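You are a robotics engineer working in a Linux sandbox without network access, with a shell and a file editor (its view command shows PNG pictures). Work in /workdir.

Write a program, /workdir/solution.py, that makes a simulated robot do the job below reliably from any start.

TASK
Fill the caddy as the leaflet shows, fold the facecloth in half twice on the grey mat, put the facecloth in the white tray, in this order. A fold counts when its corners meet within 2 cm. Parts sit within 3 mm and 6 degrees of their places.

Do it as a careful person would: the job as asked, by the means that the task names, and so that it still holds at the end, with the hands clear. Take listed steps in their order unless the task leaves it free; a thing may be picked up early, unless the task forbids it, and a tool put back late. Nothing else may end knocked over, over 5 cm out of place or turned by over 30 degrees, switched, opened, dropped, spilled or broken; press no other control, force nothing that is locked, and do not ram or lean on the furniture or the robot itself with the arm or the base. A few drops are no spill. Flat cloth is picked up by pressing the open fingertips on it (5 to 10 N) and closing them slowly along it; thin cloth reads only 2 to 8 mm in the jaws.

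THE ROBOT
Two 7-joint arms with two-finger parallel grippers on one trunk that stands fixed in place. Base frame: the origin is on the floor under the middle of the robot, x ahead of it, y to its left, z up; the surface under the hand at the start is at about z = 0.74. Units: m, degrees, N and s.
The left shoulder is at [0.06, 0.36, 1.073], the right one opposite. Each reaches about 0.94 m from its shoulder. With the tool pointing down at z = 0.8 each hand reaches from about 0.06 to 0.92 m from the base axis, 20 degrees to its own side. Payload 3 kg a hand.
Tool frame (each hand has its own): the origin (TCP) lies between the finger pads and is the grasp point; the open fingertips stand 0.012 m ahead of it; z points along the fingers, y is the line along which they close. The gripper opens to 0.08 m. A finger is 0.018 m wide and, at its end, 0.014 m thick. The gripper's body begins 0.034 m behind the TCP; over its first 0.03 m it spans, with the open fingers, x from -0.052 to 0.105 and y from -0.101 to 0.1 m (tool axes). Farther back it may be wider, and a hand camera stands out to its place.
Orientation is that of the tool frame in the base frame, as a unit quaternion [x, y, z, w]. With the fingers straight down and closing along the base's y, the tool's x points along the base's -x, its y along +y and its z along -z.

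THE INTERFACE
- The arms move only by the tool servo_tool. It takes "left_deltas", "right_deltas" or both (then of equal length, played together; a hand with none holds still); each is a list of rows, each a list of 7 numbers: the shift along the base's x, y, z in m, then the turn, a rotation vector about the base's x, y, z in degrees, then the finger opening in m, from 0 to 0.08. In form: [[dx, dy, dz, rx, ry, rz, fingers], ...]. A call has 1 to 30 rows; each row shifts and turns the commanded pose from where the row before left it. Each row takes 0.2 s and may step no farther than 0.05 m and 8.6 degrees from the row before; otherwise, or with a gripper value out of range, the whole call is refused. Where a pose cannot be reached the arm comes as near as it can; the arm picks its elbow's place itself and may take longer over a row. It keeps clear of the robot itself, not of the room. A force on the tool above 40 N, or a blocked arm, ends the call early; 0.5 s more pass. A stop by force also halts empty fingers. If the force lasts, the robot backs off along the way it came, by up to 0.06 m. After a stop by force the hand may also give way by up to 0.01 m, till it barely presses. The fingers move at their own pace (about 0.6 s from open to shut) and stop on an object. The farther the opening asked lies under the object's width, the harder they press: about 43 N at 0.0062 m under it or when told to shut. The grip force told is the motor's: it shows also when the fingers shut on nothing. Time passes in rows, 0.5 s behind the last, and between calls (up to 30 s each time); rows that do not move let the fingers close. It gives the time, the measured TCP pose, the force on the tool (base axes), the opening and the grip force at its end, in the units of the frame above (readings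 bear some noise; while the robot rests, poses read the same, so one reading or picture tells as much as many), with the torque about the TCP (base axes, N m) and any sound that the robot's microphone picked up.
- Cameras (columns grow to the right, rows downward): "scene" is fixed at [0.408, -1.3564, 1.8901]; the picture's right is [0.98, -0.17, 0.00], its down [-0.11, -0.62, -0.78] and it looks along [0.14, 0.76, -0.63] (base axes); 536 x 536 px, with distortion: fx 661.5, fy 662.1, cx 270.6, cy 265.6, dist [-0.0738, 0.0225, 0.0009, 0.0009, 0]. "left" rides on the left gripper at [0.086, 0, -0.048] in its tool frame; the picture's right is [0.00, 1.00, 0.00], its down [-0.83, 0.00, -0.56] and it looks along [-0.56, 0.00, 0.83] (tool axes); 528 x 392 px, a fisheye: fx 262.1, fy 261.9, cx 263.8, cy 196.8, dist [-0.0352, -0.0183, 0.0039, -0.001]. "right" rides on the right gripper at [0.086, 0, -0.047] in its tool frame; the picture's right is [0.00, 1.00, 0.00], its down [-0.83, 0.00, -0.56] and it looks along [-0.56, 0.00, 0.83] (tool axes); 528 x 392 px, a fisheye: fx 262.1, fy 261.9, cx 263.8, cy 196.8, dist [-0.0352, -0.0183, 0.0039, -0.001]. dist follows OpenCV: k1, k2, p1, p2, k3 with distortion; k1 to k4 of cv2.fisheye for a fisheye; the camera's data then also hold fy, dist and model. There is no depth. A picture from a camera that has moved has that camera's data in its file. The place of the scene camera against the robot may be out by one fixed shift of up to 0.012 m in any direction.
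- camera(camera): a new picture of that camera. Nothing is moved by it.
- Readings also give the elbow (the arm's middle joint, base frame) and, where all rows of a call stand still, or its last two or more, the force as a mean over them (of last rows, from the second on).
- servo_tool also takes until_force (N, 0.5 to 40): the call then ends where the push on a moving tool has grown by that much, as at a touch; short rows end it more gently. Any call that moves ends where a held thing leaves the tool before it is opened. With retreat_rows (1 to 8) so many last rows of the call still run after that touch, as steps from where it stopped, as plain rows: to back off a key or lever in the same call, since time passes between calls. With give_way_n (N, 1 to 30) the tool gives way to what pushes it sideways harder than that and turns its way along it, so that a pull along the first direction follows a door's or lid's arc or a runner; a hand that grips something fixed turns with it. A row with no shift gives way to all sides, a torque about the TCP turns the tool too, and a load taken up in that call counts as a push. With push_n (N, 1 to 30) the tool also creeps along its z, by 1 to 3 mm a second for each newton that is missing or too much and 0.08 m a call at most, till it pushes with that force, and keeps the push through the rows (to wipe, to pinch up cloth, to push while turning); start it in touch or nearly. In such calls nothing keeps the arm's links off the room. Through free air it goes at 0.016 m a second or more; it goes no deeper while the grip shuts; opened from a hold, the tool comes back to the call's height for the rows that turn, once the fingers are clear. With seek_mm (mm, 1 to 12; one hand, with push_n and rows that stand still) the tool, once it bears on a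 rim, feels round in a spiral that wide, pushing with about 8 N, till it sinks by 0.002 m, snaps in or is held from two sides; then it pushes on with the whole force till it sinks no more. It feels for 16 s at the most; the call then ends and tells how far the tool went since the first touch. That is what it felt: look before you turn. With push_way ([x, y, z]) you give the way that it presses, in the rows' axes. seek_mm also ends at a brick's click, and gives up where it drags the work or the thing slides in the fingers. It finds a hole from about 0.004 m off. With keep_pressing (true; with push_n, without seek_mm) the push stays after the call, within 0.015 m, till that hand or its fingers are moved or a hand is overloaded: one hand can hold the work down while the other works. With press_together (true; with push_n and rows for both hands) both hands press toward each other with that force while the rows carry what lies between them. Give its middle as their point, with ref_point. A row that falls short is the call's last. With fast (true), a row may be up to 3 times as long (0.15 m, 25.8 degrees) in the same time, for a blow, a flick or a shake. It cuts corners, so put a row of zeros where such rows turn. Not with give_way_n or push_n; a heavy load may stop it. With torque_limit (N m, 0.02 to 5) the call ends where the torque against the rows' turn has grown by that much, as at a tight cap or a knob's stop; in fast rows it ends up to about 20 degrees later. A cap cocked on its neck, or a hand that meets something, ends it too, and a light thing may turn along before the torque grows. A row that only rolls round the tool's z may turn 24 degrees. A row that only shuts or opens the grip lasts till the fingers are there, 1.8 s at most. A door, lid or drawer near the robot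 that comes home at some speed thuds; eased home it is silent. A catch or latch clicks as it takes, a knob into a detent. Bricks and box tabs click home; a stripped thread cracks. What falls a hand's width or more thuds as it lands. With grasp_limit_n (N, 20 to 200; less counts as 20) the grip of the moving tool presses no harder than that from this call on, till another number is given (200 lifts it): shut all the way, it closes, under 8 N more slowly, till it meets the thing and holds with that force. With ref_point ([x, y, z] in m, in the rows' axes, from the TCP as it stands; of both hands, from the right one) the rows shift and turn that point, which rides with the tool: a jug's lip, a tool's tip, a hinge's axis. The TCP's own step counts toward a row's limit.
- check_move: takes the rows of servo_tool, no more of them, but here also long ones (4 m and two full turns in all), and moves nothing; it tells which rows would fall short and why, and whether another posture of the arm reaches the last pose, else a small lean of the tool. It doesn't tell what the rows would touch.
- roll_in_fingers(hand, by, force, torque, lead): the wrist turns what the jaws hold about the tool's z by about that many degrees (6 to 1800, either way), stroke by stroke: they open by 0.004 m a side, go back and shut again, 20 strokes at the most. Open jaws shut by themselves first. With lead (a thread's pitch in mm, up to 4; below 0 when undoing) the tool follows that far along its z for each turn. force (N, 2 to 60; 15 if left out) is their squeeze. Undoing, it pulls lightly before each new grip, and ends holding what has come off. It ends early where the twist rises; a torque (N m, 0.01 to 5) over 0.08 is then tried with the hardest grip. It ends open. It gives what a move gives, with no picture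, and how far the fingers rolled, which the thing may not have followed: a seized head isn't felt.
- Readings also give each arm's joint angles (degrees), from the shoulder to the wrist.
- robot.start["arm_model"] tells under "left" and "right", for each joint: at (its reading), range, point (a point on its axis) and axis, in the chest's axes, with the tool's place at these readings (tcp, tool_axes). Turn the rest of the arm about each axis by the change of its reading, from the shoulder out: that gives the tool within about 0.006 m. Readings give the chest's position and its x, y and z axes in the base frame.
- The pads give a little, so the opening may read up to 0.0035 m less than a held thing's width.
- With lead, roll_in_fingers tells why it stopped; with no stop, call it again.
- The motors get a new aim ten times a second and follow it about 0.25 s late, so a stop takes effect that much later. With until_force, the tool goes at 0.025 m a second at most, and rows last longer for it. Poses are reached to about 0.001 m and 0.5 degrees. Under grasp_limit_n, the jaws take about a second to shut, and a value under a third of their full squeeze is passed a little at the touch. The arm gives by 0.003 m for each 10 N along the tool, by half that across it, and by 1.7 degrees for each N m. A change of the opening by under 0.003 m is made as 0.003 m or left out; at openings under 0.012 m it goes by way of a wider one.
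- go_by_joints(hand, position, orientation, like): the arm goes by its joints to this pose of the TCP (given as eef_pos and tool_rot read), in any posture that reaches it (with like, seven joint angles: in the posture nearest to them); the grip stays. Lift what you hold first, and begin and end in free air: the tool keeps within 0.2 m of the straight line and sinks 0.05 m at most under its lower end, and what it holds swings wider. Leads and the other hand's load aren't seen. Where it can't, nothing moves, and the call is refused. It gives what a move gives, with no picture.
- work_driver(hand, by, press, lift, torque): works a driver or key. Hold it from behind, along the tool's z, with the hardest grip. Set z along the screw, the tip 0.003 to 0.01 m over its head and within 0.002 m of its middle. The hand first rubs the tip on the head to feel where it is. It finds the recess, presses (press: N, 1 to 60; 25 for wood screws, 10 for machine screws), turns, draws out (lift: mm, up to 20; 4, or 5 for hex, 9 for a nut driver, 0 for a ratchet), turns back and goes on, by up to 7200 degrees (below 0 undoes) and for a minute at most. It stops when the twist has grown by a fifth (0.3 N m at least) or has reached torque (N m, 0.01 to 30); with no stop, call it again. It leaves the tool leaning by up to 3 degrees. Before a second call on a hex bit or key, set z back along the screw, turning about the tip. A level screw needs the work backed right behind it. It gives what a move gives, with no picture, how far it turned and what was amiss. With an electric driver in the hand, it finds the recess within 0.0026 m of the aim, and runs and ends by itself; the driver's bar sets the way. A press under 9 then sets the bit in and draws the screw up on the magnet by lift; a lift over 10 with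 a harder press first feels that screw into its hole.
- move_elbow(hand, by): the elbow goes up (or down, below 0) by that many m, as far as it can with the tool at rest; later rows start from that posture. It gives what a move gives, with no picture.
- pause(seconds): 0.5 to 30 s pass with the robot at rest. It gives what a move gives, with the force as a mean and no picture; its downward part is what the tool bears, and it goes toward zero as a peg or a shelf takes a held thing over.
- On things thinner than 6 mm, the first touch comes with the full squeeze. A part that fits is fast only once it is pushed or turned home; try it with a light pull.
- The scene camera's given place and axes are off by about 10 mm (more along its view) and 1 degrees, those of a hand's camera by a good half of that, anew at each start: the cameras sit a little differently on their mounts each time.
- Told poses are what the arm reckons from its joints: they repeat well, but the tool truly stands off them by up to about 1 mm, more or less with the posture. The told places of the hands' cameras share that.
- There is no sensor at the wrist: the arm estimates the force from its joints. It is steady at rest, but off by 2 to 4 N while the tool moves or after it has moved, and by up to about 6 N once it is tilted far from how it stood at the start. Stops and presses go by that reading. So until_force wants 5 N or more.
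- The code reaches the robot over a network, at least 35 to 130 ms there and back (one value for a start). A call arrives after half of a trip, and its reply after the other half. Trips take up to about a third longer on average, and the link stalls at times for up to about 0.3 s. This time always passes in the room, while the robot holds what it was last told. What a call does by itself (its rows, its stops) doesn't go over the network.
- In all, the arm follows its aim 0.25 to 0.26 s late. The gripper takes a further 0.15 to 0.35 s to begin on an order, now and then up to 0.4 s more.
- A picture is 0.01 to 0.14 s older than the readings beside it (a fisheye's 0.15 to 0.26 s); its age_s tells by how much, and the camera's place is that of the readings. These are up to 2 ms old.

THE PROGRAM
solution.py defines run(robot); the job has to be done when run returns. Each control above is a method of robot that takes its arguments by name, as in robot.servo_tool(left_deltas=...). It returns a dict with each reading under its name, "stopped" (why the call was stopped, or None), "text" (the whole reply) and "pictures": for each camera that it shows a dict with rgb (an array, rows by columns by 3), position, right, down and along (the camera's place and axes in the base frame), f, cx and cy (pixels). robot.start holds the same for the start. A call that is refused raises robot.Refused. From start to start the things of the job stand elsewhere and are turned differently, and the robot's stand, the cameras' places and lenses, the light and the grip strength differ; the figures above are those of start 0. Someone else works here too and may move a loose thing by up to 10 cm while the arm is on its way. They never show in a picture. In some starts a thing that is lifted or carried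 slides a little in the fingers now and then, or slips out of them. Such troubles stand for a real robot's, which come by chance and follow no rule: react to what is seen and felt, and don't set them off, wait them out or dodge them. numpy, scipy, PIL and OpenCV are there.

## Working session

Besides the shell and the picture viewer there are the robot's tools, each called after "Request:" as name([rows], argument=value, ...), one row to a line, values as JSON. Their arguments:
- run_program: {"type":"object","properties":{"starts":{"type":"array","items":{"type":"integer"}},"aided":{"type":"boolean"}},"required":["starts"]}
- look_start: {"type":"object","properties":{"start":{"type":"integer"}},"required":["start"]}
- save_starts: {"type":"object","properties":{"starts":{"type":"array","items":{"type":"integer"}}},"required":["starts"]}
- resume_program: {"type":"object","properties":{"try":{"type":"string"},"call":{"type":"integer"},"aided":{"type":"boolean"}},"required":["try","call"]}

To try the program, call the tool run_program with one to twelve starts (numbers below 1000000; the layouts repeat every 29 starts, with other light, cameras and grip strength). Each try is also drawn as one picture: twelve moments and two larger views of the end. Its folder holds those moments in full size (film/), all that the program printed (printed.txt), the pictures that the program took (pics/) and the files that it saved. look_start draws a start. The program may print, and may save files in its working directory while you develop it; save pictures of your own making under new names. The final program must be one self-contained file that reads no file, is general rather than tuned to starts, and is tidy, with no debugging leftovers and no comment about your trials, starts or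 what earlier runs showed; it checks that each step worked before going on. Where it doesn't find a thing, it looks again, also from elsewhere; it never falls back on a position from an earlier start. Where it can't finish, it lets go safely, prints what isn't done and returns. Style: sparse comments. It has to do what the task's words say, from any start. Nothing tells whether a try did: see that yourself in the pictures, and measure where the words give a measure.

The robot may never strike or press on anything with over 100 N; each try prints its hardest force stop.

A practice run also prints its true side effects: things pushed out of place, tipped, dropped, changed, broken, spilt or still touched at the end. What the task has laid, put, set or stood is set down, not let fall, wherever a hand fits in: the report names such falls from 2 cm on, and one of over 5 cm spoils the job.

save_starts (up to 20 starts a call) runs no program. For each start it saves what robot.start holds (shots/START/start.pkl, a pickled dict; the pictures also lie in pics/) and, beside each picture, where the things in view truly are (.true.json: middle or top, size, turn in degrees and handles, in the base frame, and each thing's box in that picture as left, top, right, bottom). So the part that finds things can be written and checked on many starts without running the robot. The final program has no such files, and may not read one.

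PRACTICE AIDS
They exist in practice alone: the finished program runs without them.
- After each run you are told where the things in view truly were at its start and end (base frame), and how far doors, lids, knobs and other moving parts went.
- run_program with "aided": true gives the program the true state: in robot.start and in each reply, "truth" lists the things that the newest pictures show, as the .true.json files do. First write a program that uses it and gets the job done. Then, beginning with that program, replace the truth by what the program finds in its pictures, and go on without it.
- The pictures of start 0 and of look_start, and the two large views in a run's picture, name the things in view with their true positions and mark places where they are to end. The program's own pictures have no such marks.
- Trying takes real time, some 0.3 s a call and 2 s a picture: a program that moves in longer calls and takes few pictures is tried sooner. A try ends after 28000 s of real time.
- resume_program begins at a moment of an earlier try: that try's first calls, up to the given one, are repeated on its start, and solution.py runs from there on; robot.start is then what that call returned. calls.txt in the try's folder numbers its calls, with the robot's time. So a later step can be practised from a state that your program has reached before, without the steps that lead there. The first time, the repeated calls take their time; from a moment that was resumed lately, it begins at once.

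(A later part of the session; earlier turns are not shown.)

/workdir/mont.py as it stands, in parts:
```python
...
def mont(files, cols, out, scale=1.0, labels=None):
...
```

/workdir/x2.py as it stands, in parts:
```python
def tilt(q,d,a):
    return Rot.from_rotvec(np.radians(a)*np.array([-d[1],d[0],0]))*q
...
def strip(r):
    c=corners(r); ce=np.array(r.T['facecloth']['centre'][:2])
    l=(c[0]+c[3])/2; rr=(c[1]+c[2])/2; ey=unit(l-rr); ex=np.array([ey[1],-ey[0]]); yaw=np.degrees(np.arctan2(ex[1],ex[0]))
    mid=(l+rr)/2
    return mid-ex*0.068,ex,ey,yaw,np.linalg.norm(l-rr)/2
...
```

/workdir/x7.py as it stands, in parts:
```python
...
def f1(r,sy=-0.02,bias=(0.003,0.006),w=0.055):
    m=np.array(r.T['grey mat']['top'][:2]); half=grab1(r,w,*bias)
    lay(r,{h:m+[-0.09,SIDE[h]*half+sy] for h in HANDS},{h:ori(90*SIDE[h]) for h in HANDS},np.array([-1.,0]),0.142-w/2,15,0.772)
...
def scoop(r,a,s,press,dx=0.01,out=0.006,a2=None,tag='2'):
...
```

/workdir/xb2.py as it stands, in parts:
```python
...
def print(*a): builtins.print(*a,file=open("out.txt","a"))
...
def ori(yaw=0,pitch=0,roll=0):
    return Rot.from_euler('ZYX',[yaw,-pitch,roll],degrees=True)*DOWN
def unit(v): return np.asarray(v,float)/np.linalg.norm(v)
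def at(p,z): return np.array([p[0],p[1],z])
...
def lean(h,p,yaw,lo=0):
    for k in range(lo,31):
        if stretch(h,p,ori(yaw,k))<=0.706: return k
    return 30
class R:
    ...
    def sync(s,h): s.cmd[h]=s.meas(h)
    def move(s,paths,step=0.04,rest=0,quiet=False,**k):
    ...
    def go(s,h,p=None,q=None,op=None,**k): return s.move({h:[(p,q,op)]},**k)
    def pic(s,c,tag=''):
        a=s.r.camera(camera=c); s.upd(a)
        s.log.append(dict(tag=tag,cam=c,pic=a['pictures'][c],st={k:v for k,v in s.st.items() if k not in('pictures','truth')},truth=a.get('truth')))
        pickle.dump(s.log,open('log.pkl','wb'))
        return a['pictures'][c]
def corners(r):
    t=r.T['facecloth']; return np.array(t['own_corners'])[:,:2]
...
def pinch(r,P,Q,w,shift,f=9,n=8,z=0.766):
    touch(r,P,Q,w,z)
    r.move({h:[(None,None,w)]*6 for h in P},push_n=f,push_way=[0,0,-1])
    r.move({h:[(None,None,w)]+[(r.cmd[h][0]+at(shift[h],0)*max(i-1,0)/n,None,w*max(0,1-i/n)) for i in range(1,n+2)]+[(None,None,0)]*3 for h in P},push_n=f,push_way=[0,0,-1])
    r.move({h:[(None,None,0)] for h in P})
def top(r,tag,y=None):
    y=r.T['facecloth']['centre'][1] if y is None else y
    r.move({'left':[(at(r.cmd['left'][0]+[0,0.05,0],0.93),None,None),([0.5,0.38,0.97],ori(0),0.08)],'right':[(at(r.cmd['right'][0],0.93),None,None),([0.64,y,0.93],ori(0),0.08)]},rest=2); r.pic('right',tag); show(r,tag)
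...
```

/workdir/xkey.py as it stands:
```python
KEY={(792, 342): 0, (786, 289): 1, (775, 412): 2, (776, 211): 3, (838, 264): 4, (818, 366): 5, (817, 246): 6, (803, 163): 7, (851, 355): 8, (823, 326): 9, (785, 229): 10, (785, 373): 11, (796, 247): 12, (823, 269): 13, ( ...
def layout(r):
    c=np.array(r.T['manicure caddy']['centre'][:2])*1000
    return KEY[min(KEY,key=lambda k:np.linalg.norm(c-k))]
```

View /workdir/v/a.png

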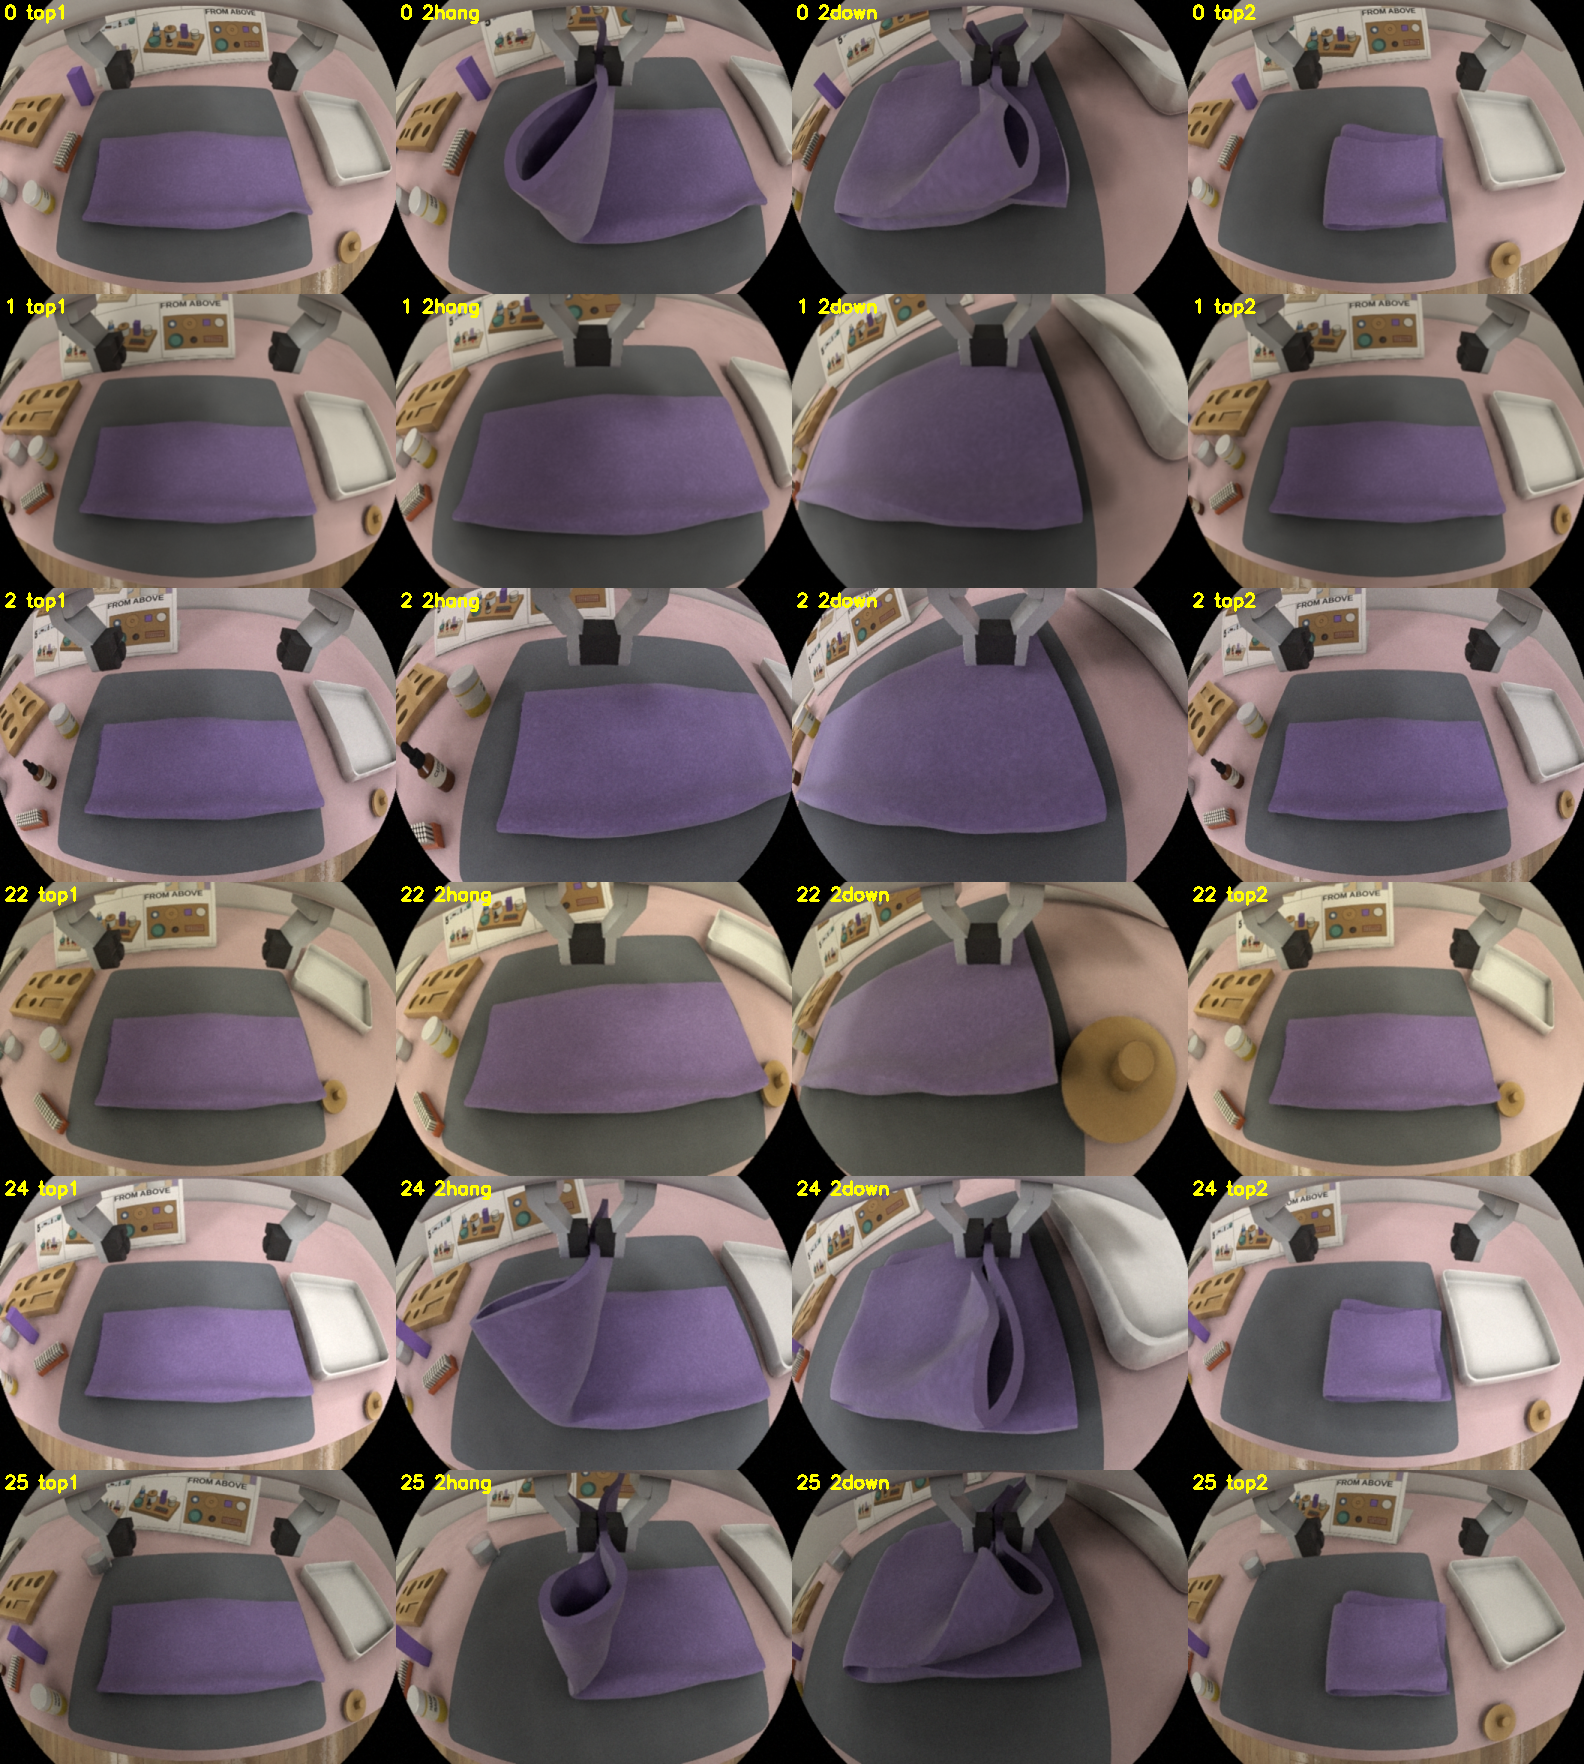

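```bash
cd /workdir; cat >> x7.py <<'EOF'
def flip6(r,sc,short=0.02,tl=20,zend=0.778,H=0.10,op=0.035,ddx=0.004):
    h='right'
    for k in range(3):
        ce,ex,ey,yaw,half=scoop(r,*sc); G=r.cmd[h][0][:2]; c=corners(r)
        E=G-ey*((G-(c[1]+c[2])/2)@ey-short)+ex*ddx; a=sc[0]
        def way(t): return at(G+(E-G)*(1-np.cos(np.radians(t)))/2,0.758+(zend-0.758)*t/180+H*np.sin(np.radians(t))),tilt(ori(yaw),ey,a-(a+tl)*np.clip((t-10)/130,0,1)),0
        r.move({h:[way(t) for t in (5,15,30)]},step=0.02,rest=1)
        if r.st['right_opening']>0.003: break
        print('EMPTY'); r.go(h,op=0.05); top(r,'top1b')
    r.move({h:[way(t) for t in (45,60,75,90,105,120,135,150,162,172,180)]},step=0.02,rest=2); r.pic(h,'2down')
    r.go(h,op=op,rest=3); r.go(h,r.cmd[h][0]+at(-ey*0.04,0.04),step=0.012); top(r,'top2')
def pat(r,pts,f=12,tag='top2p'):
    h='right'; c=corners(r); o=(c[1]+c[2])/2
    for p in pts:
        P=o+p; r.move({h:[(at(P,0.82),ori(-90),0.03),(at(P,0.785),None,None)]})
        r.move({h:[(None,None,None)]*10},push_n=f,push_way=[0,0,-1]); r.go(h,at(P,0.82))
    top(r,tag)
def carry(r,w=0.07,f=10,off=(0,0),turn=0):
    h='right'; ce=np.array(r.T['facecloth']['centre'][:2])+off; t=r.T['white tray']; tc=np.array(t['centre'][:2])
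    pinch(r,{h:ce},{h:ori(turn)},w,{h:[0,0]},f=f,z=0.778,n=10); z=r.cmd[h][0][2]
    if r.go(h,at(ce,0.90),step=0.012,rest=2): return
    r.pic(h,'3hang'); ty=(t['yaw']+45)%90-45; p=tc+Rot.from_euler('z',ty,degrees=True).apply([*off,0])[:2]
    L=lean(h,at(p,0.77),ty+turn)
    if r.go(h,at(p,0.90),ori(ty+turn,L),step=0.02): return
    r.move({h:[(at(p,0.86),None,None),(at(p,z+0.010),None,None)]},step=0.01,rest=2)
    r.move({h:[(None,None,0)]*4},push_n=f,push_way=[0,0,-1])
    r.move({h:[(None,None,o) for o in np.linspace(0.025,0.08,10)]+[(None,None,0.08)]*3},push_n=f,push_way=[0,0,-1])
    r.go(h,at(p,0.85),step=0.015); r.go(h,at(tc-[0.06,0],0.93),ori(0),op=0.08,rest=2); r.pic(h,'top3'); print('VAR3 trayyaw',round(ty),'lean',L)
EOF
cat > x5.py <<'EOF'
def run(robot):
    r=R(robot)
    V={0:((8,.040,.004,.01),.028),1:((8,.040,.004,.01),.036),2:((8,.040,.004,.035),.028),22:((8,.040,.004,.035),.036),24:((8,.040,.004,.02),.044),25:((8,.040,.004,-.01),.028)}[layout(r)]
    print('VAR',V)
    f1(r,sy=-0.01); top(r,'top1'); flip6(r,*V); pat(r,[(-0.03,0.135)]); r.pic('scene','x'); carry(r)
EOF
cat > tr.py <<'EOF'
import pickle,sys,glob,numpy as np
for d in sorted(glob.glob(f'runs/{int(sys.argv[1]):03d}*')):
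    try: L=pickle.load(open(d+'/log.pkl','rb'))
    except Exception: print(d,'no log'); continue
    O=open(d+'/out.txt').read().splitlines()
    print(d[5:],*[l.strip()[4:] for l in O if l.startswith('VAR')]); R=np.eye(3)
    for l in L:
        t=[t for t in l['truth'] or [] if t['name']=='facecloth']
        if not t or (sys.argv[2:] and not any(a in l['tag'] for a in sys.argv[2:])): continue
        c=np.array(t[0]['own_corners'])*1000; f=lambda v:'('+','.join(str(int(round(x))) for x in R@v)+')'
        if l['tag'].startswith('top3'):
            a=np.radians([float(x.split()[2]) for x in O if x.startswith('VAR3')][0]); R=np.array([[np.cos(a),np.sin(a),0],[-np.sin(a),np.cos(a),0],[0,0,1]])
        op=f"op {l['st']['left_opening']*1000:.1f} {l['st']['right_opening']*1000:.1f}" if 'top' not in l['tag'] else f"top {t[0]['top_z']}"
        if l['tag'][0]=='1' or l['tag'][:4]=='top1': print(f"   {l['tag']:8s} L{f(c[3]-c[0])} R{f(c[2]-c[1])}",op)
        else: print(f"   {l['tag']:8s} c2{f(c[2]-c[1])} c0{f(c[0]-c[1])} c3{f(c[3]-c[1])} d30{f(c[3]-c[0])} max {max(np.linalg.norm((a-b)[:2]) for a in c for b in c):.0f}",op)
EOF
cat xb2.py xkey.py x2.py x7.py x5.py > solution.py
```

```text
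(no output)
```

Request:
run_program(starts=[0,1,2,22,24,25], aided=true)

```text
start 0: the program ran to its end; ended at 102 s after 46 calls; force stops 0; side effects: none; picture: runs/031_start0/film.png
truly, at the start (base frame, m): manicure caddy middle [0.792, 0.342, 0.752], turned 83.0 degrees; hand mist bottle middle [0.736, 0.498, 0.783], turned 88.0 degrees; cotton pad jar middle [0.603, 0.276, 0.765], turned -163.0 degrees; buffer block middle [0.83, 0.144, 0.782], turned -1.0 degrees; hand balm tub middle [0.605, 0.152, 0.766], turned -49.0 degrees; finger bowl middle [0.561, 0.355, 0.757], turned -81.0 degrees; cuticle oil dropper middle [0.676, 0.507, 0.775], turned 61.0 degrees; scrubbing brush middle [0.7, 0.133, 0.752], turned 173.0 degrees; wooden jar lid middle [0.529, -0.31, 0.753], turned 125.0 degrees; facecloth middle [0.693, -0.086, 0.743], its own corners [[0.53, 0.054, 0.743], [0.563, -0.246, 0.743], [0.845, -0.221, 0.743], [0.813, 0.078, 0.744]], 100% lying open; grey mat top [0.695, -0.06, 0.74], turned -90.0 degrees; tray top [0.736, -0.393, 0.744], turned -90.0 degrees; white tray middle [0.736, -0.393, 0.755], turned -90.0 degrees
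truly, at the end (base frame, m): manicure caddy middle [0.792, 0.342, 0.752], turned 83.0 degrees; hand mist bottle middle [0.736, 0.498, 0.783], turned 88.0 degrees; cotton pad jar middle [0.603, 0.276, 0.765], turned -163.0 degrees; buffer block middle [0.83, 0.144, 0.782], turned -1.0 degrees; hand balm tub middle [0.605, 0.152, 0.766], turned -49.0 degrees; finger bowl middle [0.561, 0.355, 0.757], turned -81.0 degrees; cuticle oil dropper middle [0.676, 0.507, 0.775], turned 61.0 degrees; scrubbing brush middle [0.7, 0.133, 0.752], turned 173.0 degrees; wooden jar lid middle [0.529, -0.31, 0.753], turned 125.0 degrees; facecloth middle [0.739, -0.393, 0.76], its own corners [[0.803, -0.45, 0.76], [0.789, -0.435, 0.747], [0.81, -0.447, 0.747], [0.779, -0.487, 0.747]], 27% lying open; grey mat top [0.695, -0.06, 0.74], turned -90.0 degrees; tray top [0.736, -0.393, 0.744], turned -90.0 degrees; white tray middle [0.736, -0.393, 0.755], turned -90.0 degrees

start 1: the program ran to its end; ended at 126 s after 69 calls; force stops 2, the hardest at 42 N; side effects: none; picture: runs/031_start1/film.png
truly, at the start (base frame, m): manicure caddy middle [0.786, 0.289, 0.752], turned -92.0 degrees; hand mist bottle middle [0.78, 0.509, 0.783], turned 40.0 degrees; cotton pad jar middle [0.666, 0.262, 0.765], turned -81.0 degrees; buffer block middle [0.603, 0.486, 0.782], turned 55.0 degrees; hand balm tub middle [0.664, 0.162, 0.766], turned -11.0 degrees; finger bowl middle [0.611, 0.36, 0.757], turned -122.0 degrees; cuticle oil dropper middle [0.556, 0.249, 0.775], turned -162.0 degrees; scrubbing brush middle [0.592, 0.165, 0.752], turned 128.0 degrees; wooden jar lid middle [0.55, -0.371, 0.753], turned 26.0 degrees; facecloth middle [0.721, -0.085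, 0.743], its own corners [[0.601, 0.093, 0.743], [0.553, -0.205, 0.743], [0.832, -0.256, 0.743], [0.88, 0.041, 0.744]], 100% lying open; grey mat top [0.695, -0.06, 0.74], turned -90.0 degrees; tray top [0.704, -0.372, 0.744], turned -90.0 degrees; white tray middle [0.704, -0.372, 0.755], turned -90.0 degrees
truly, at the end (base frame, m): manicure caddy middle [0.786, 0.289, 0.752], turned -92.0 degrees; hand mist bottle middle [0.78, 0.509, 0.783], turned 40.0 degrees; cotton pad jar middle [0.666, 0.262, 0.765], turned -81.0 degrees; buffer block middle [0.603, 0.486, 0.782], turned 55.0 degrees; hand balm tub middle [0.67, 0.126, 0.766], turned -1.0 degrees; finger bowl middle [0.611, 0.36, 0.757], turned -122.0 degrees; cuticle oil dropper middle [0.556, 0.249, 0.775], turned -162.0 degrees; scrubbing brush middle [0.592, 0.165, 0.752], turned 128.0 degrees; wooden jar lid middle [0.55, -0.371, 0.753], turned 26.0 degrees; facecloth middle [0.705, -0.416, 0.768], its own corners [[0.768, -0.377, 0.747], [0.76, -0.418, 0.747], [0.774, -0.438, 0.748], [0.772, -0.39, 0.751]], 19% lying open; grey mat top [0.695, -0.06, 0.74], turned -90.0 degrees; tray top [0.704, -0.372, 0.744], turned -90.0 degrees; white tray middle [0.704, -0.372, 0.755], turned -90.0 degrees

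start 2: the program ran to its end; ended at 131 s after 69 calls; force stops 0; side effects: none; picture: runs/031_start2/film.png
truly, at the start (base frame, m): manicure caddy middle [0.775, 0.412, 0.752], turned 62.0 degrees; hand mist bottle middle [0.627, 0.426, 0.783], turned 10.0 degrees; cotton pad jar middle [0.586, 0.359, 0.765], turned -5.0 degrees; buffer block middle [0.601, 0.509, 0.782], turned 55.0 degrees; hand balm tub middle [0.724, 0.191, 0.766], turned -52.0 degrees; finger bowl middle [0.562, 0.438, 0.757], turned -94.0 degrees; cuticle oil dropper middle [0.627, 0.201, 0.775], turned 122.0 degrees; scrubbing brush middle [0.555, 0.226, 0.752], turned -67.0 degrees; wooden jar lid middle [0.563, -0.333, 0.753], turned -173.0 degrees; facecloth middle [0.698, -0.026, 0.743], its own corners [[0.56, 0.138, 0.743], [0.544, -0.163, 0.743], [0.827, -0.184, 0.743], [0.843, 0.117, 0.744]], 100% lying open; grey mat top [0.695, -0.01, 0.74], turned -90.0 degrees; tray top [0.72, -0.344, 0.744], turned -88.0 degrees; white tray middle [0.72, -0.344, 0.755], turned -88.0 degrees
truly, at the end (base frame, m): manicure caddy middle [0.775, 0.412, 0.752], turned 62.0 degrees; hand mist bottle middle [0.627, 0.426, 0.783], turned 10.0 degrees; cotton pad jar middle [0.586, 0.359, 0.765], turned -5.0 degrees; buffer block middle [0.601, 0.509, 0.782], turned 55.0 degrees; hand balm tub middle [0.724, 0.191, 0.766], turned -52.0 degrees; finger bowl middle [0.562, 0.438, 0.757], turned -94.0 degrees; cuticle oil dropper middle [0.627, 0.201, 0.775], turned 122.0 degrees; scrubbing brush middle [0.555, 0.226, 0.752], turned -67.0 degrees; wooden jar lid middle [0.563, -0.333, 0.753], turned -173.0 degrees; facecloth middle [0.72, -0.382, 0.768], its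 own corners [[0.761, -0.334, 0.747], [0.772, -0.379, 0.747], [0.79, -0.398, 0.749], [0.776, -0.351, 0.747]], 20% lying open; grey mat top [0.695, -0.01, 0.74], turned -90.0 degrees; tray top [0.72, -0.344, 0.744], turned -88.0 degrees; white tray middle [0.72, -0.344, 0.755], turned -88.0 degrees

start 22: the program ran to its end; ended at 132 s after 69 calls; force stops 0; side effects: none; picture: runs/031_start22/film.png
truly, at the start (base frame, m): manicure caddy middle [0.803, 0.282, 0.752], turned -98.0 degrees; hand mist bottle middle [0.568, 0.454, 0.783], turned 142.0 degrees; cotton pad jar middle [0.655, 0.304, 0.765], turned -156.0 degrees; buffer block middle [0.655, 0.514, 0.782], turned -157.0 degrees; hand balm tub middle [0.666, 0.158, 0.766], turned -46.0 degrees; finger bowl middle [0.646, 0.396, 0.757], turned 168.0 degrees; cuticle oil dropper middle [0.577, 0.355, 0.775], turned -82.0 degrees; scrubbing brush middle [0.562, 0.15, 0.752], turned 62.0 degrees; wooden jar lid middle [0.593, -0.258, 0.753], turned 34.0 degrees; facecloth middle [0.671, -0.061, 0.743], its own corners [[0.518, 0.089, 0.743], [0.531, -0.212, 0.743], [0.815, -0.205, 0.743], [0.801, 0.095, 0.744]], 100% lying open; grey mat top [0.695, -0.06, 0.74], turned -90.0 degrees; tray top [0.832, -0.376, 0.744], turned -127.0 degrees
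truly, at the end (base frame, m): manicure caddy middle [0.803, 0.282, 0.752], turned -98.0 degrees; hand mist bottle middle [0.568, 0.454, 0.783], turned 142.0 degrees; cotton pad jar middle [0.655, 0.304, 0.765], turned -156.0 degrees; buffer block middle [0.655, 0.514, 0.782], turned -157.0 degrees; hand balm tub middle [0.66, 0.099, 0.766], turned -50.0 degrees; finger bowl middle [0.646, 0.396, 0.757], turned 168.0 degrees; cuticle oil dropper middle [0.577, 0.355, 0.775], turned -82.0 degrees; scrubbing brush middle [0.562, 0.15, 0.752], turned 62.0 degrees; wooden jar lid middle [0.593, -0.258, 0.753], turned 34.0 degrees; facecloth middle [0.805, -0.409, 0.768], its own corners [[0.882, -0.39, 0.747], [0.856, -0.429, 0.747], [0.857, -0.455, 0.747], [0.86, -0.372, 0.757]], 20% lying open; grey mat top [0.695, -0.06, 0.74], turned -90.0 degrees; tray top [0.832, -0.376, 0.744], turned -127.0 degrees; white tray middle [0.832, -0.376, 0.755], turned -127.0 degrees

start 24: the program ran to its end; ended at 94 s after 46 calls; force stops 0; side effects: none; picture: runs/031_start24/film.png
truly, at the start (base frame, m): manicure caddy middle [0.789, 0.262, 0.752], turned -85.0 degrees; hand mist bottle middle [0.596, 0.359, 0.783], turned -112.0 degrees; cotton pad jar middle [0.663, 0.27, 0.765], turned -13.0 degrees; buffer block middle [0.675, 0.187, 0.782], turned -11.0 degrees; hand balm tub middle [0.564, 0.215, 0.766], turned -46.0 degrees; finger bowl middle [0.746, 0.45, 0.757], turned -36.0 degrees; cuticle oil dropper middle [0.542, 0.35, 0.775], turned -130.0 degrees; scrubbing brush middle [0.635, 0.107, 0.752], turned 130.0 degrees; wooden jar lid middle [0.54, -0.427, 0.753], turned -79.0 degrees; facecloth middle [0.716, -0.131, 0.743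], its own corners [[0.558, 0.013, 0.743], [0.581, -0.287, 0.743], [0.864, -0.271, 0.743], [0.841, 0.029, 0.744]], 100% lying open; grey mat top [0.695, -0.11, 0.74], turned -90.0 degrees; tray top [0.709, -0.396, 0.744], turned -90.0 degrees; white tray middle [0.709, -0.396, 0.755], turned -90.0 degrees
truly, at the end (base frame, m): manicure caddy middle [0.789, 0.262, 0.752], turned -85.0 degrees; hand mist bottle middle [0.596, 0.359, 0.783], turned -112.0 degrees; cotton pad jar middle [0.663, 0.27, 0.765], turned -13.0 degrees; buffer block middle [0.675, 0.187, 0.782], turned -11.0 degrees; hand balm tub middle [0.564, 0.215, 0.766], turned -46.0 degrees; finger bowl middle [0.746, 0.45, 0.757], turned -36.0 degrees; cuticle oil dropper middle [0.542, 0.35, 0.775], turned -130.0 degrees; scrubbing brush middle [0.635, 0.107, 0.752], turned 130.0 degrees; wooden jar lid middle [0.54, -0.427, 0.753], turned -79.0 degrees; facecloth middle [0.713, -0.399, 0.758], its own corners [[0.779, -0.454, 0.776], [0.768, -0.44, 0.751], [0.778, -0.458, 0.747], [0.779, -0.475, 0.763]], 28% lying open; grey mat top [0.695, -0.11, 0.74], turned -90.0 degrees; tray top [0.709, -0.396, 0.744], turned -90.0 degrees; white tray middle [0.709, -0.396, 0.755], turned -90.0 degrees

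start 25: the program ran to its end; ended at 107 s after 46 calls; force stops 0; side effects: none; picture: runs/031_start25/film.png
truly, at the start (base frame, m): manicure caddy middle [0.776, 0.332, 0.752], turned -97.0 degrees; hand mist bottle middle [0.64, 0.391, 0.783], turned 154.0 degrees; cotton pad jar middle [0.832, 0.083, 0.765], turned 73.0 degrees; buffer block middle [0.632, 0.154, 0.782], turned 178.0 degrees; hand balm tub middle [0.56, 0.09, 0.766], turned -67.0 degrees; finger bowl middle [0.567, 0.406, 0.757], turned 118.0 degrees; cuticle oil dropper middle [0.582, 0.29, 0.775], turned 141.0 degrees; scrubbing brush middle [0.586, 0.219, 0.752], turned -179.0 degrees; wooden jar lid middle [0.539, -0.348, 0.753], turned -177.0 degrees; facecloth middle [0.675, -0.118, 0.743], its own corners [[0.522, 0.032, 0.743], [0.535, -0.269, 0.743], [0.819, -0.262, 0.743], [0.805, 0.038, 0.744]], 100% lying open; grey mat top [0.695, -0.11, 0.74], turned -90.0 degrees; tray top [0.731, -0.43, 0.744], turned -77.0 degrees; white tray middle [0.731, -0.43, 0.755], turned -77.0 degrees
truly, at the end (base frame, m): manicure caddy middle [0.776, 0.332, 0.752], turned -97.0 degrees; hand mist bottle middle [0.64, 0.391, 0.783], turned 154.0 degrees; cotton pad jar middle [0.832, 0.083, 0.765], turned 73.0 degrees; buffer block middle [0.632, 0.154, 0.782], turned 178.0 degrees; hand balm tub middle [0.56, 0.09, 0.766], turned -67.0 degrees; finger bowl middle [0.567, 0.406, 0.757], turned 118.0 degrees; cuticle oil dropper middle [0.582, 0.29, 0.775], turned 141.0 degrees; scrubbing brush middle [0.586, 0.219, 0.752], turned -179.0 degrees; wooden jar lid middle [0.539, -0.348, 0.753], turned -177.0 degrees; facecloth middle [0.733, -0.442, 0.761],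 its own corners [[0.798, -0.48, 0.777], [0.804, -0.485, 0.748], [0.812, -0.488, 0.754], [0.806, -0.509, 0.747]], 26% lying open; grey mat top [0.695, -0.11, 0.74], turned -90.0 degrees; tray top [0.731, -0.43, 0.744], turned -77.0 degrees; white tray middle [0.731, -0.43, 0.755], turned -77.0 degrees
```

```bash
cd /workdir; python3 tr.py 31 top 3hang
```

```text
031_start0 ((8, 0.04, 0.004, 0.01), 0.028)  trayyaw 0 lean 0
   top1     L(4,-4,6) R(9,-4,5) top 0.759
   top2     c2(10,-4,5) c0(-12,-16,21) c3(-27,-57,0) d30(-15,-41,-21) max 65 top 0.778
   top2p    c2(8,-7,5) c0(-2,-9,23) c3(-28,-60,0) d30(-26,-51,-23) max 66 top 0.778
   3hang    c2(11,-9,11) c0(-1,-28,42) c3(-18,-29,-29) d30(-17,-1,-71) max 35 op 79.9 14.8
   top3     c2(21,-12,0) c0(14,-15,13) c3(-10,-52,0) d30(-24,-37,-13) max 53 top 0.784
031_start1 ((8, 0.04, 0.004, 0.01), 0.036)  trayyaw 0 lean 0
   top1     L(6,-4,6) R(13,-4,5) top 0.76
   top1b    L(4,-3,6) R(13,-4,5) top 0.76
   top1b    L(5,-3,6) R(13,-4,5) top 0.76
   top1b    L(5,-3,6) R(13,-4,5) top 0.76
   top2     c2(13,-4,5) c0(2,300,-1) c3(7,297,5) d30(5,-3,6) max 304 top 0.76
   top2p    c2(13,-4,5) c0(2,300,-1) c3(7,297,5) d30(5,-3,6) max 304 top 0.759
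   3hang    c2(13,-22,7) c0(6,51,-15) c3(13,39,-2) d30(7,-12,13) max 73 op 79.9 8.1
   top3     c2(14,-20,1) c0(8,41,0) c3(12,28,4) d30(4,-13,4) max 61 top 0.808
031_start2 ((8, 0.04, 0.004, 0.035), 0.028)  trayyaw 2 lean 0
   top1     L(8,-4,4) R(14,-3,-1) top 0.76
   top1b    L(8,-4,4) R(14,-3,-1) top 0.76
   top1b    L(8,-4,4) R(14,-3,-1) top 0.76
   top1b    L(8,-4,4) R(14,-3,-1) top 0.76
   top2     c2(14,-3,-1) c0(1,302,-1) c3(9,298,3) d30(8,-4,4) max 305 top 0.76
   top2p    c2(14,-3,-1) c0(0,301,-1) c3(8,297,3) d30(8,-4,4) max 304 top 0.76
   3hang    c2(17,-10,8) c0(-9,51,-13) c3(5,35,-4) d30(14,-16,9) max 66 op 80.1 8.1
   top3     c2(17,-20,2) c0(-9,45,0) c3(5,28,0) d30(14,-18,0) max 70 top 0.815
031_start22 ((8, 0.04, 0.004, 0.035), 0.036)  trayyaw -37 lean 0
   top1     L(4,-4,6) R(11,-4,5) top 0.76
   top1b    L(2,-6,7) R(11,-4,5) top 0.76
   top1b    L(2,-7,6) R(11,-4,5) top 0.76
   top1b    L(-1,-6,10) R(11,-4,5) top 0.76
   top2     c2(11,-4,5) c0(8,295,-1) c3(7,289,9) d30(-1,-6,10) max 299 top 0.76
   top2p    c2(11,-4,5) c0(8,295,-1) c3(7,289,9) d30(-1,-6,10) max 299 top 0.76
   3hang    c2(9,-15,5) c0(-7,68,-13) c3(-29,56,2) d30(-22,-12,15) max 85 op 79.7 8.6
   top3     c2(16,-20,0) c0(-3,47,0) c3(-31,48,10) d30(-28,1,10) max 83 top 0.808
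031_start24 ((8, 0.04, 0.004, 0.02), 0.044)  trayyaw 0 lean 0
   top1     L(3,-5,6) R(11,-5,5) top 0.759
   top2     c2(11,-4,5) c0(6,15,25) c3(10,-1,11) d30(4,-16,-14) max 20 top 0.777
   top2p    c2(11,-4,5) c0(9,17,25) c3(11,0,11) d30(2,-17,-14) max 21 top 0.776
   3hang    c2(12,-13,9) c0(-19,-34,89) c3(14,-28,34) d30(33,6,-55) max 39 op 80.1 14.3
   top3     c2(10,-18,-4) c0(11,-14,25) c3(11,-35,12) d30(0,-21,-13) max 37 top 0.778
031_start25 ((8, 0.04, 0.004, -0.01), 0.028)  trayyaw 13 lean 0
   top1     L(3,-4,7) R(7,-3,5) top 0.764
   top2     c2(7,-3,5) c0(-4,6,17) c3(-5,-33,0) d30(-1,-39,-17) max 39 top 0.783
   top2p    c2(7,-3,5) c0(-3,5,17) c3(-5,-34,0) d30(-2,-39,-17) max 39 top 0.781
   3hang    c2(7,-12,8) c0(-30,-37,44) c3(-3,-44,-3) d30(27,-7,-47) max 48 op 80.0 17.8
   top3     c2(7,-5,6) c0(-5,6,29) c3(-3,-24,-1) d30(1,-30,-30) max 30 top 0.786
```

```bash
cd /workdir; cat > showm.py <<'EOF'
import sys,pickle,cv2,glob,os; from mont import mont
ims=[];lab=[]; only=os.environ.get('S','').split(',') if os.environ.get('S') else None
for d in sorted(glob.glob(f'runs/{int(sys.argv[1]):03d}*')):
    if only and d.split('start')[-1] not in only: continue
    try: L=pickle.load(open(d+'/log.pkl','rb'))
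    except Exception: continue
    for l in L:
        if l['tag'] in sys.argv[4:]:
            ims.append(cv2.rotate(l['pic']['rgb'][...,::-1].copy(),cv2.ROTATE_180) if l['cam']!='scene' else l['pic']['rgb'][72:464,4:532,::-1].copy()); lab.append(d.split('start')[-1]+' '+l['tag'])
mont(ims,int(sys.argv[2]),'v/a.png',float(sys.argv[3]),lab)
EOF
S=0,24,25 python3 showm.py 31 5 0.7 2pinched 2down top2 3hang top3; python3 tr.py 31 2pinched 2down | head -40
```

```text
031_start0 ((8, 0.04, 0.004, 0.01), 0.028)  trayyaw 0 lean 0
   2pinched c2(9,-4,5) c0(-12,280,-1) c3(-13,288,6) d30(-1,8,7) max 293 op 79.9 6.8
   2down    c2(9,-3,5) c0(-11,47,44) c3(2,27,43) d30(13,-20,-1) max 54 op 79.9 4.3
031_start1 ((8, 0.04, 0.004, 0.01), 0.036)  trayyaw 0 lean 0
   2pinched c2(13,-4,5) c0(1,300,-1) c3(6,296,5) d30(5,-4,6) max 304 op 79.9 0.0
   2pinched c2(13,-4,5) c0(1,300,-1) c3(6,296,5) d30(5,-4,6) max 304 op 79.9 0.0
   2pinched c2(13,-4,5) c0(2,300,-1) c3(7,297,5) d30(5,-3,6) max 304 op 79.9 0.0
   2down    c2(13,-4,5) c0(2,300,-1) c3(7,297,5) d30(5,-3,6) max 304 op 79.9 0.0
031_start2 ((8, 0.04, 0.004, 0.035), 0.028)  trayyaw 2 lean 0
   2pinched c2(14,-3,-1) c0(1,302,-1) c3(9,298,3) d30(8,-4,4) max 305 op 80.1 0.0
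   2pinched c2(14,-3,-1) c0(1,302,-1) c3(9,298,3) d30(8,-4,4) max 305 op 80.1 0.0
   2pinched c2(14,-3,-1) c0(1,302,-1) c3(9,298,3) d30(8,-4,4) max 305 op 80.1 0.0
   2down    c2(14,-3,-1) c0(1,302,-1) c3(9,298,3) d30(8,-4,4) max 305 op 80.1 0.0
031_start22 ((8, 0.04, 0.004, 0.035), 0.036)  trayyaw -37 lean 0
   2pinched c2(11,-4,5) c0(4,298,-1) c3(5,291,5) d30(1,-7,6) max 302 op 79.7 0.0
   2pinched c2(11,-4,5) c0(5,296,-1) c3(5,288,5) d30(0,-8,6) max 300 op 79.7 0.0
   2pinched c2(11,-4,5) c0(5,292,-1) c3(2,279,14) d30(-3,-13,15) max 296 op 79.7 2.2
   2down    c2(11,-4,5) c0(8,295,-1) c3(7,289,9) d30(-1,-6,10) max 299 op 79.7 0.0
031_start24 ((8, 0.04, 0.004, 0.02), 0.044)  trayyaw 0 lean 0
   2pinched c2(11,-4,5) c0(-4,268,9) c3(-11,269,35) d30(-7,1,26) max 274 op 80.1 6.8
   2down    c2(11,-4,5) c0(1,49,31) c3(-5,25,51) d30(-6,-24,20) max 54 op 80.1 4.9
031_start25 ((8, 0.04, 0.004, -0.01), 0.028)  trayyaw 13 lean 0
   2pinched c2(7,-3,5) c0(-5,271,-1) c3(-10,293,-1) d30(-5,22,0) max 296 op 80.0 8.0
   2down    c2(7,-3,6) c0(-10,26,43) c3(-7,23,55) d30(3,-3,12) max 34 op 80.0 6.2
```

View /workdir/v/a.png

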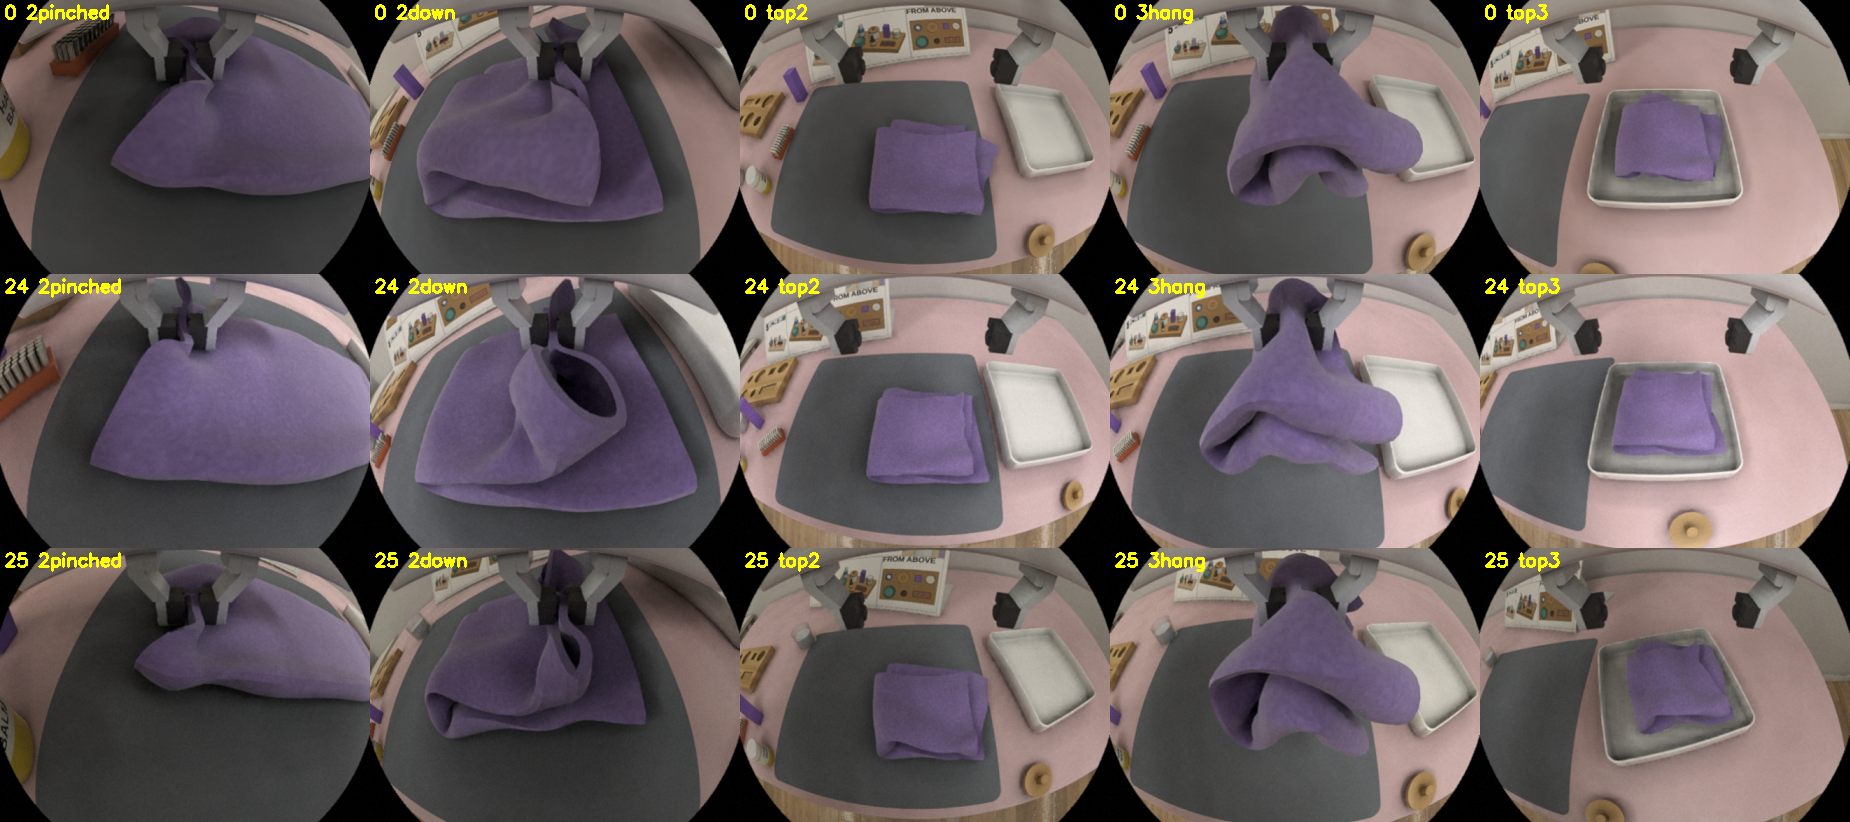

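```bash
cd /workdir; tail -3 runs/030_start24/calls.txt | cut -c1-150; tail -3 runs/030_start0/calls.txt | cut -c1-150; cat > x8.py <<'EOF'
def rot2(v,a): a=np.radians(a); return np.array([v[0]*np.cos(a)-v[1]*np.sin(a),v[0]*np.sin(a)+v[1]*np.cos(a)])
def scoop4(r,E,o,s,a,zin,out=0.006,yaw=None,tag='3',h='right',zout=None):
    """E edge point, o outward unit; zin commanded height of inner fingertip"""
    if yaw is None: yaw=(np.degrees(np.arctan2(o[1],o[0]))-90+90)%180-90
    w=s+out; sn,cs=np.sin(np.radians(a)),np.cos(np.radians(a))
    def way(op,dz):
        g=max(op,0.012); return at(E+o*(-s+g/2*cs+0.012*sn),zin-g/2*sn+0.012*cs+dz),tilt(ori(yaw),o,a),op
    r.move({h:[way(w,0.09),way(w,0.025)]}); r.move({h:[way(w,0)]},step=0.006,rest=2); r.pic(h,tag+'touch')
    r.cmd[h]=way(w,0)[:2]; ops=list(np.arange(w-0.004,0.013,-0.004))+[0]
    r.move({h:[(None,None,ops[0])]+[(*way(g,0)[:2],n) for g,n in zip(ops,ops[1:]+[0])]},rest=3); r.go(h,op=0); r.pic(h,tag+'pinched'); r.sync(h)
    return yaw
def carry2(r,kind,s,a,zin,yaw=None,turn=0,k=1.15,op=0.045,tl=0,dz=0.008):
    h='right'; c=corners(r); ce=np.array(r.T['facecloth']['centre'][:2]); t=r.T['white tray']; tc=np.array(t['centre'][:2])
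    ymin=c[:,1].min(); xmax=c[:,0].max()
    E,o,Lh={'corner':(np.array([xmax-0.003,ymin+0.003]),unit([1,-1]),0.205),'right':(np.array([xmax-0.055,ymin-0.0025]),np.array([0,-1.]),0.16),
         'far':(np.array([xmax+0.0025,ymin+0.07]),np.array([1,0.]),0.145),'left':(np.array([xmax-0.07,c[1,1]+0.153]),np.array([0,1.]),0.16)}[kind]
    yaw=scoop4(r,E,o,s,a,zin,yaw=yaw); G=r.cmd[h][0].copy(); L=Lh-s
    q=r.cmd[h][1]
    if r.move({h:[(at(G[:2]-o*L*u*0.9,G[2]+L*u),tilt(ori(yaw),o,a*(1-u)),0) for u in (.25,.5,.75,1)]+[(at(G[:2]-o*L*0.9,G[2]+L+0.06),None,0)]},step=0.014,rest=2): return
    r.pic(h,'3hang'); r.pic('scene','3hang')
    ty=(t['yaw']+45)%90-45+turn; END=tc+rot2(G[:2]-ce,ty); d=rot2(o,ty); Q=ori(yaw+ty); ze=G[2]+dz
    if r.move({h:[(at(END-d*L*k,ze+L+0.05),Q,0)]},step=0.02,rest=3): return
    if r.move({h:[(at(END-d*L*k*u,ze+L*u),tilt(Q,d,(a+tl)*(1-u)),0) for u in (1,.75,.5,.25,0)]},step=0.012,rest=2): return
    r.pic(h,'3down'); r.go(h,op=op,rest=3); r.go(h,r.cmd[h][0]+at(d*0.02,0.07),step=0.012)
    r.go(h,at(tc-[0.06,0],0.93),ori(0),op=0.08,rest=2); r.pic(h,'top3'); print('VAR3 trayyaw',round(ty))
EOF
cat > x5.py <<'EOF'
def run(robot):
    r=R(robot); r.pic('scene','top2'); V=('corner',0.055,13,0.750); print('VAR',V)
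    carry2(r,*V)
EOF
cat xb2.py xkey.py x2.py x7.py x8.py x5.py > solution.py
```

```text
26 53.4 s servo_tool
27 55.6 s servo_tool
28 55.6 s camera
26 50.3 s servo_tool
27 52.5 s servo_tool
28 52.5 s camera
```

Request:
resume_program(try="030_start24", call=28, aided=true)

```text
start 24: the program ran to its end; ended at 84 s after 17 calls; force stops 1, the hardest at 43 N; side effects: none; picture: runs/032_start24/film.png
truly, at the start (base frame, m): manicure caddy middle [0.789, 0.262, 0.752], turned -85.0 degrees; hand mist bottle middle [0.596, 0.359, 0.783], turned -112.0 degrees; cotton pad jar middle [0.663, 0.27, 0.765], turned -13.0 degrees; buffer block middle [0.675, 0.187, 0.782], turned -11.0 degrees; hand balm tub middle [0.564, 0.215, 0.766], turned -46.0 degrees; finger bowl middle [0.746, 0.45, 0.757], turned -36.0 degrees; cuticle oil dropper middle [0.542, 0.35, 0.775], turned -130.0 degrees; scrubbing brush middle [0.635, 0.107, 0.752], turned 130.0 degrees; wooden jar lid middle [0.54, -0.427, 0.753], turned -79.0 degrees; facecloth middle [0.716, -0.131, 0.743], its own corners [[0.558, 0.013, 0.743], [0.581, -0.287, 0.743], [0.864, -0.271, 0.743], [0.841, 0.029, 0.744]], 100% lying open; grey mat top [0.695, -0.11, 0.74], turned -90.0 degrees; tray top [0.709, -0.396, 0.744], turned -90.0 degrees; white tray middle [0.709, -0.396, 0.755], turned -90.0 degrees
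truly, at the end (base frame, m): manicure caddy middle [0.789, 0.262, 0.752], turned -85.0 degrees; hand mist bottle middle [0.596, 0.359, 0.783], turned -112.0 degrees; cotton pad jar middle [0.663, 0.27, 0.765], turned -13.0 degrees; buffer block middle [0.675, 0.187, 0.782], turned -11.0 degrees; hand balm tub middle [0.564, 0.215, 0.766], turned -46.0 degrees; finger bowl middle [0.746, 0.45, 0.757], turned -36.0 degrees; cuticle oil dropper middle [0.542, 0.35, 0.775], turned -130.0 degrees; scrubbing brush middle [0.635, 0.107, 0.752], turned 130.0 degrees; wooden jar lid middle [0.54, -0.427, 0.753], turned -79.0 degrees; facecloth middle [0.663, -0.2, 0.753], its own corners [[0.722, -0.263, 0.764], [0.723, -0.269, 0.743], [0.734, -0.273, 0.748], [0.722, -0.277, 0.754]], 27% lying open; grey mat top [0.695, -0.11, 0.74], turned -90.0 degrees; tray top [0.702, -0.381, 0.744], turned -87.0 degrees; white tray middle [0.702, -0.381, 0.755], turned -87.0 degrees
```

```bash
cd /workdir; python3 tr.py 32; cut -c1-170 runs/032*/out.txt; python3 showm.py 32 3 0.9 3touch 3pinched 3hang 3down top3
```

```text
032_start24 ('corner', 0.055, 13, 0.75)  trayyaw 0
   top2     c2(11,-4,5) c0(-1,5,20) c3(2,-14,11) d30(3,-19,-9) max 19 top 0.779
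   3touch   c2(11,-4,5) c0(-1,5,20) c3(2,-14,11) d30(3,-19,-9) max 19 op 79.8 60.6
   3pinched c2(11,-4,5) c0(-1,6,21) c3(-1,-8,11) d30(0,-14,-10) max 16 op 79.8 0.0
   3hang    c2(11,-4,5) c0(-1,6,21) c3(-1,-8,11) d30(0,-14,-10) max 16 op 79.8 0.0
   3hang    c2(11,-4,5) c0(-1,6,21) c3(-1,-8,11) d30(0,-14,-10) max 16 op 79.8 0.0
   3down    c2(11,-4,5) c0(-1,6,21) c3(-1,-8,11) d30(0,-14,-10) max 16 op 79.8 0.0
   top3     c2(11,-4,5) c0(-1,6,21) c3(-1,-8,11) d30(0,-14,-10) max 16 top 0.779
VAR ('corner', 0.055, 13, 0.75)
57.9  r [ 0.715 -0.264  0.78 ] e[ 2.4 -0.6  8.7] F[-5.0, -2.4, 17.6] op0.0603 g0.0 
59.3  r [ 0.715 -0.264  0.755] e[ 7.   0.  32.9] F[-2.4, -0.4, 9.2] op0.0606 g0.0 stopped in row 5 (right hand): the force on the tool passed its limit 
63.1  r [ 0.698 -0.247  0.76 ] e[ 5.5 -0.2 28.6] F[-1.8, -0.9, -0.2] op0.0 g29.6 
63.9  r [ 0.704 -0.247  0.789] e[-0.1  0.  -0.1] F[-1.7, -0.8, -0.2] op0.0 g29.9 
69.1  r [ 0.608 -0.152  0.999] e[-0.4  0.3  0.1] F[-2.2, -0.9, -0.1] op0.0 g29.1 
72.2  r [ 0.628 -0.32   0.997] e[-0.   0.6  0.3] F[-1.4, -0.9, -0.1] op0.0 g29.7 
78.2  r [ 0.75  -0.442  0.797] e[-0.8  0.4  0.1] F[-1.7, -1.1, -0.6] op0.0 g29.1 
80.0  r [ 0.75  -0.442  0.797] e[-0.8  0.4  0.2] F[-1.6, -1.1, -0.6] op0.0452 g0.1 
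81.9  r [ 0.764 -0.457  0.867] e[-0.4  0.5  0.6] F[-1.6, -0.2, -1.0] op0.0452 g0.1 
84.1  r [ 0.649 -0.396  0.93 ] e[-0.2  0.6  0.2] F[-1.9, -1.2, -0.5] op0.0801 g0.1 
VAR3 trayyaw 0
```

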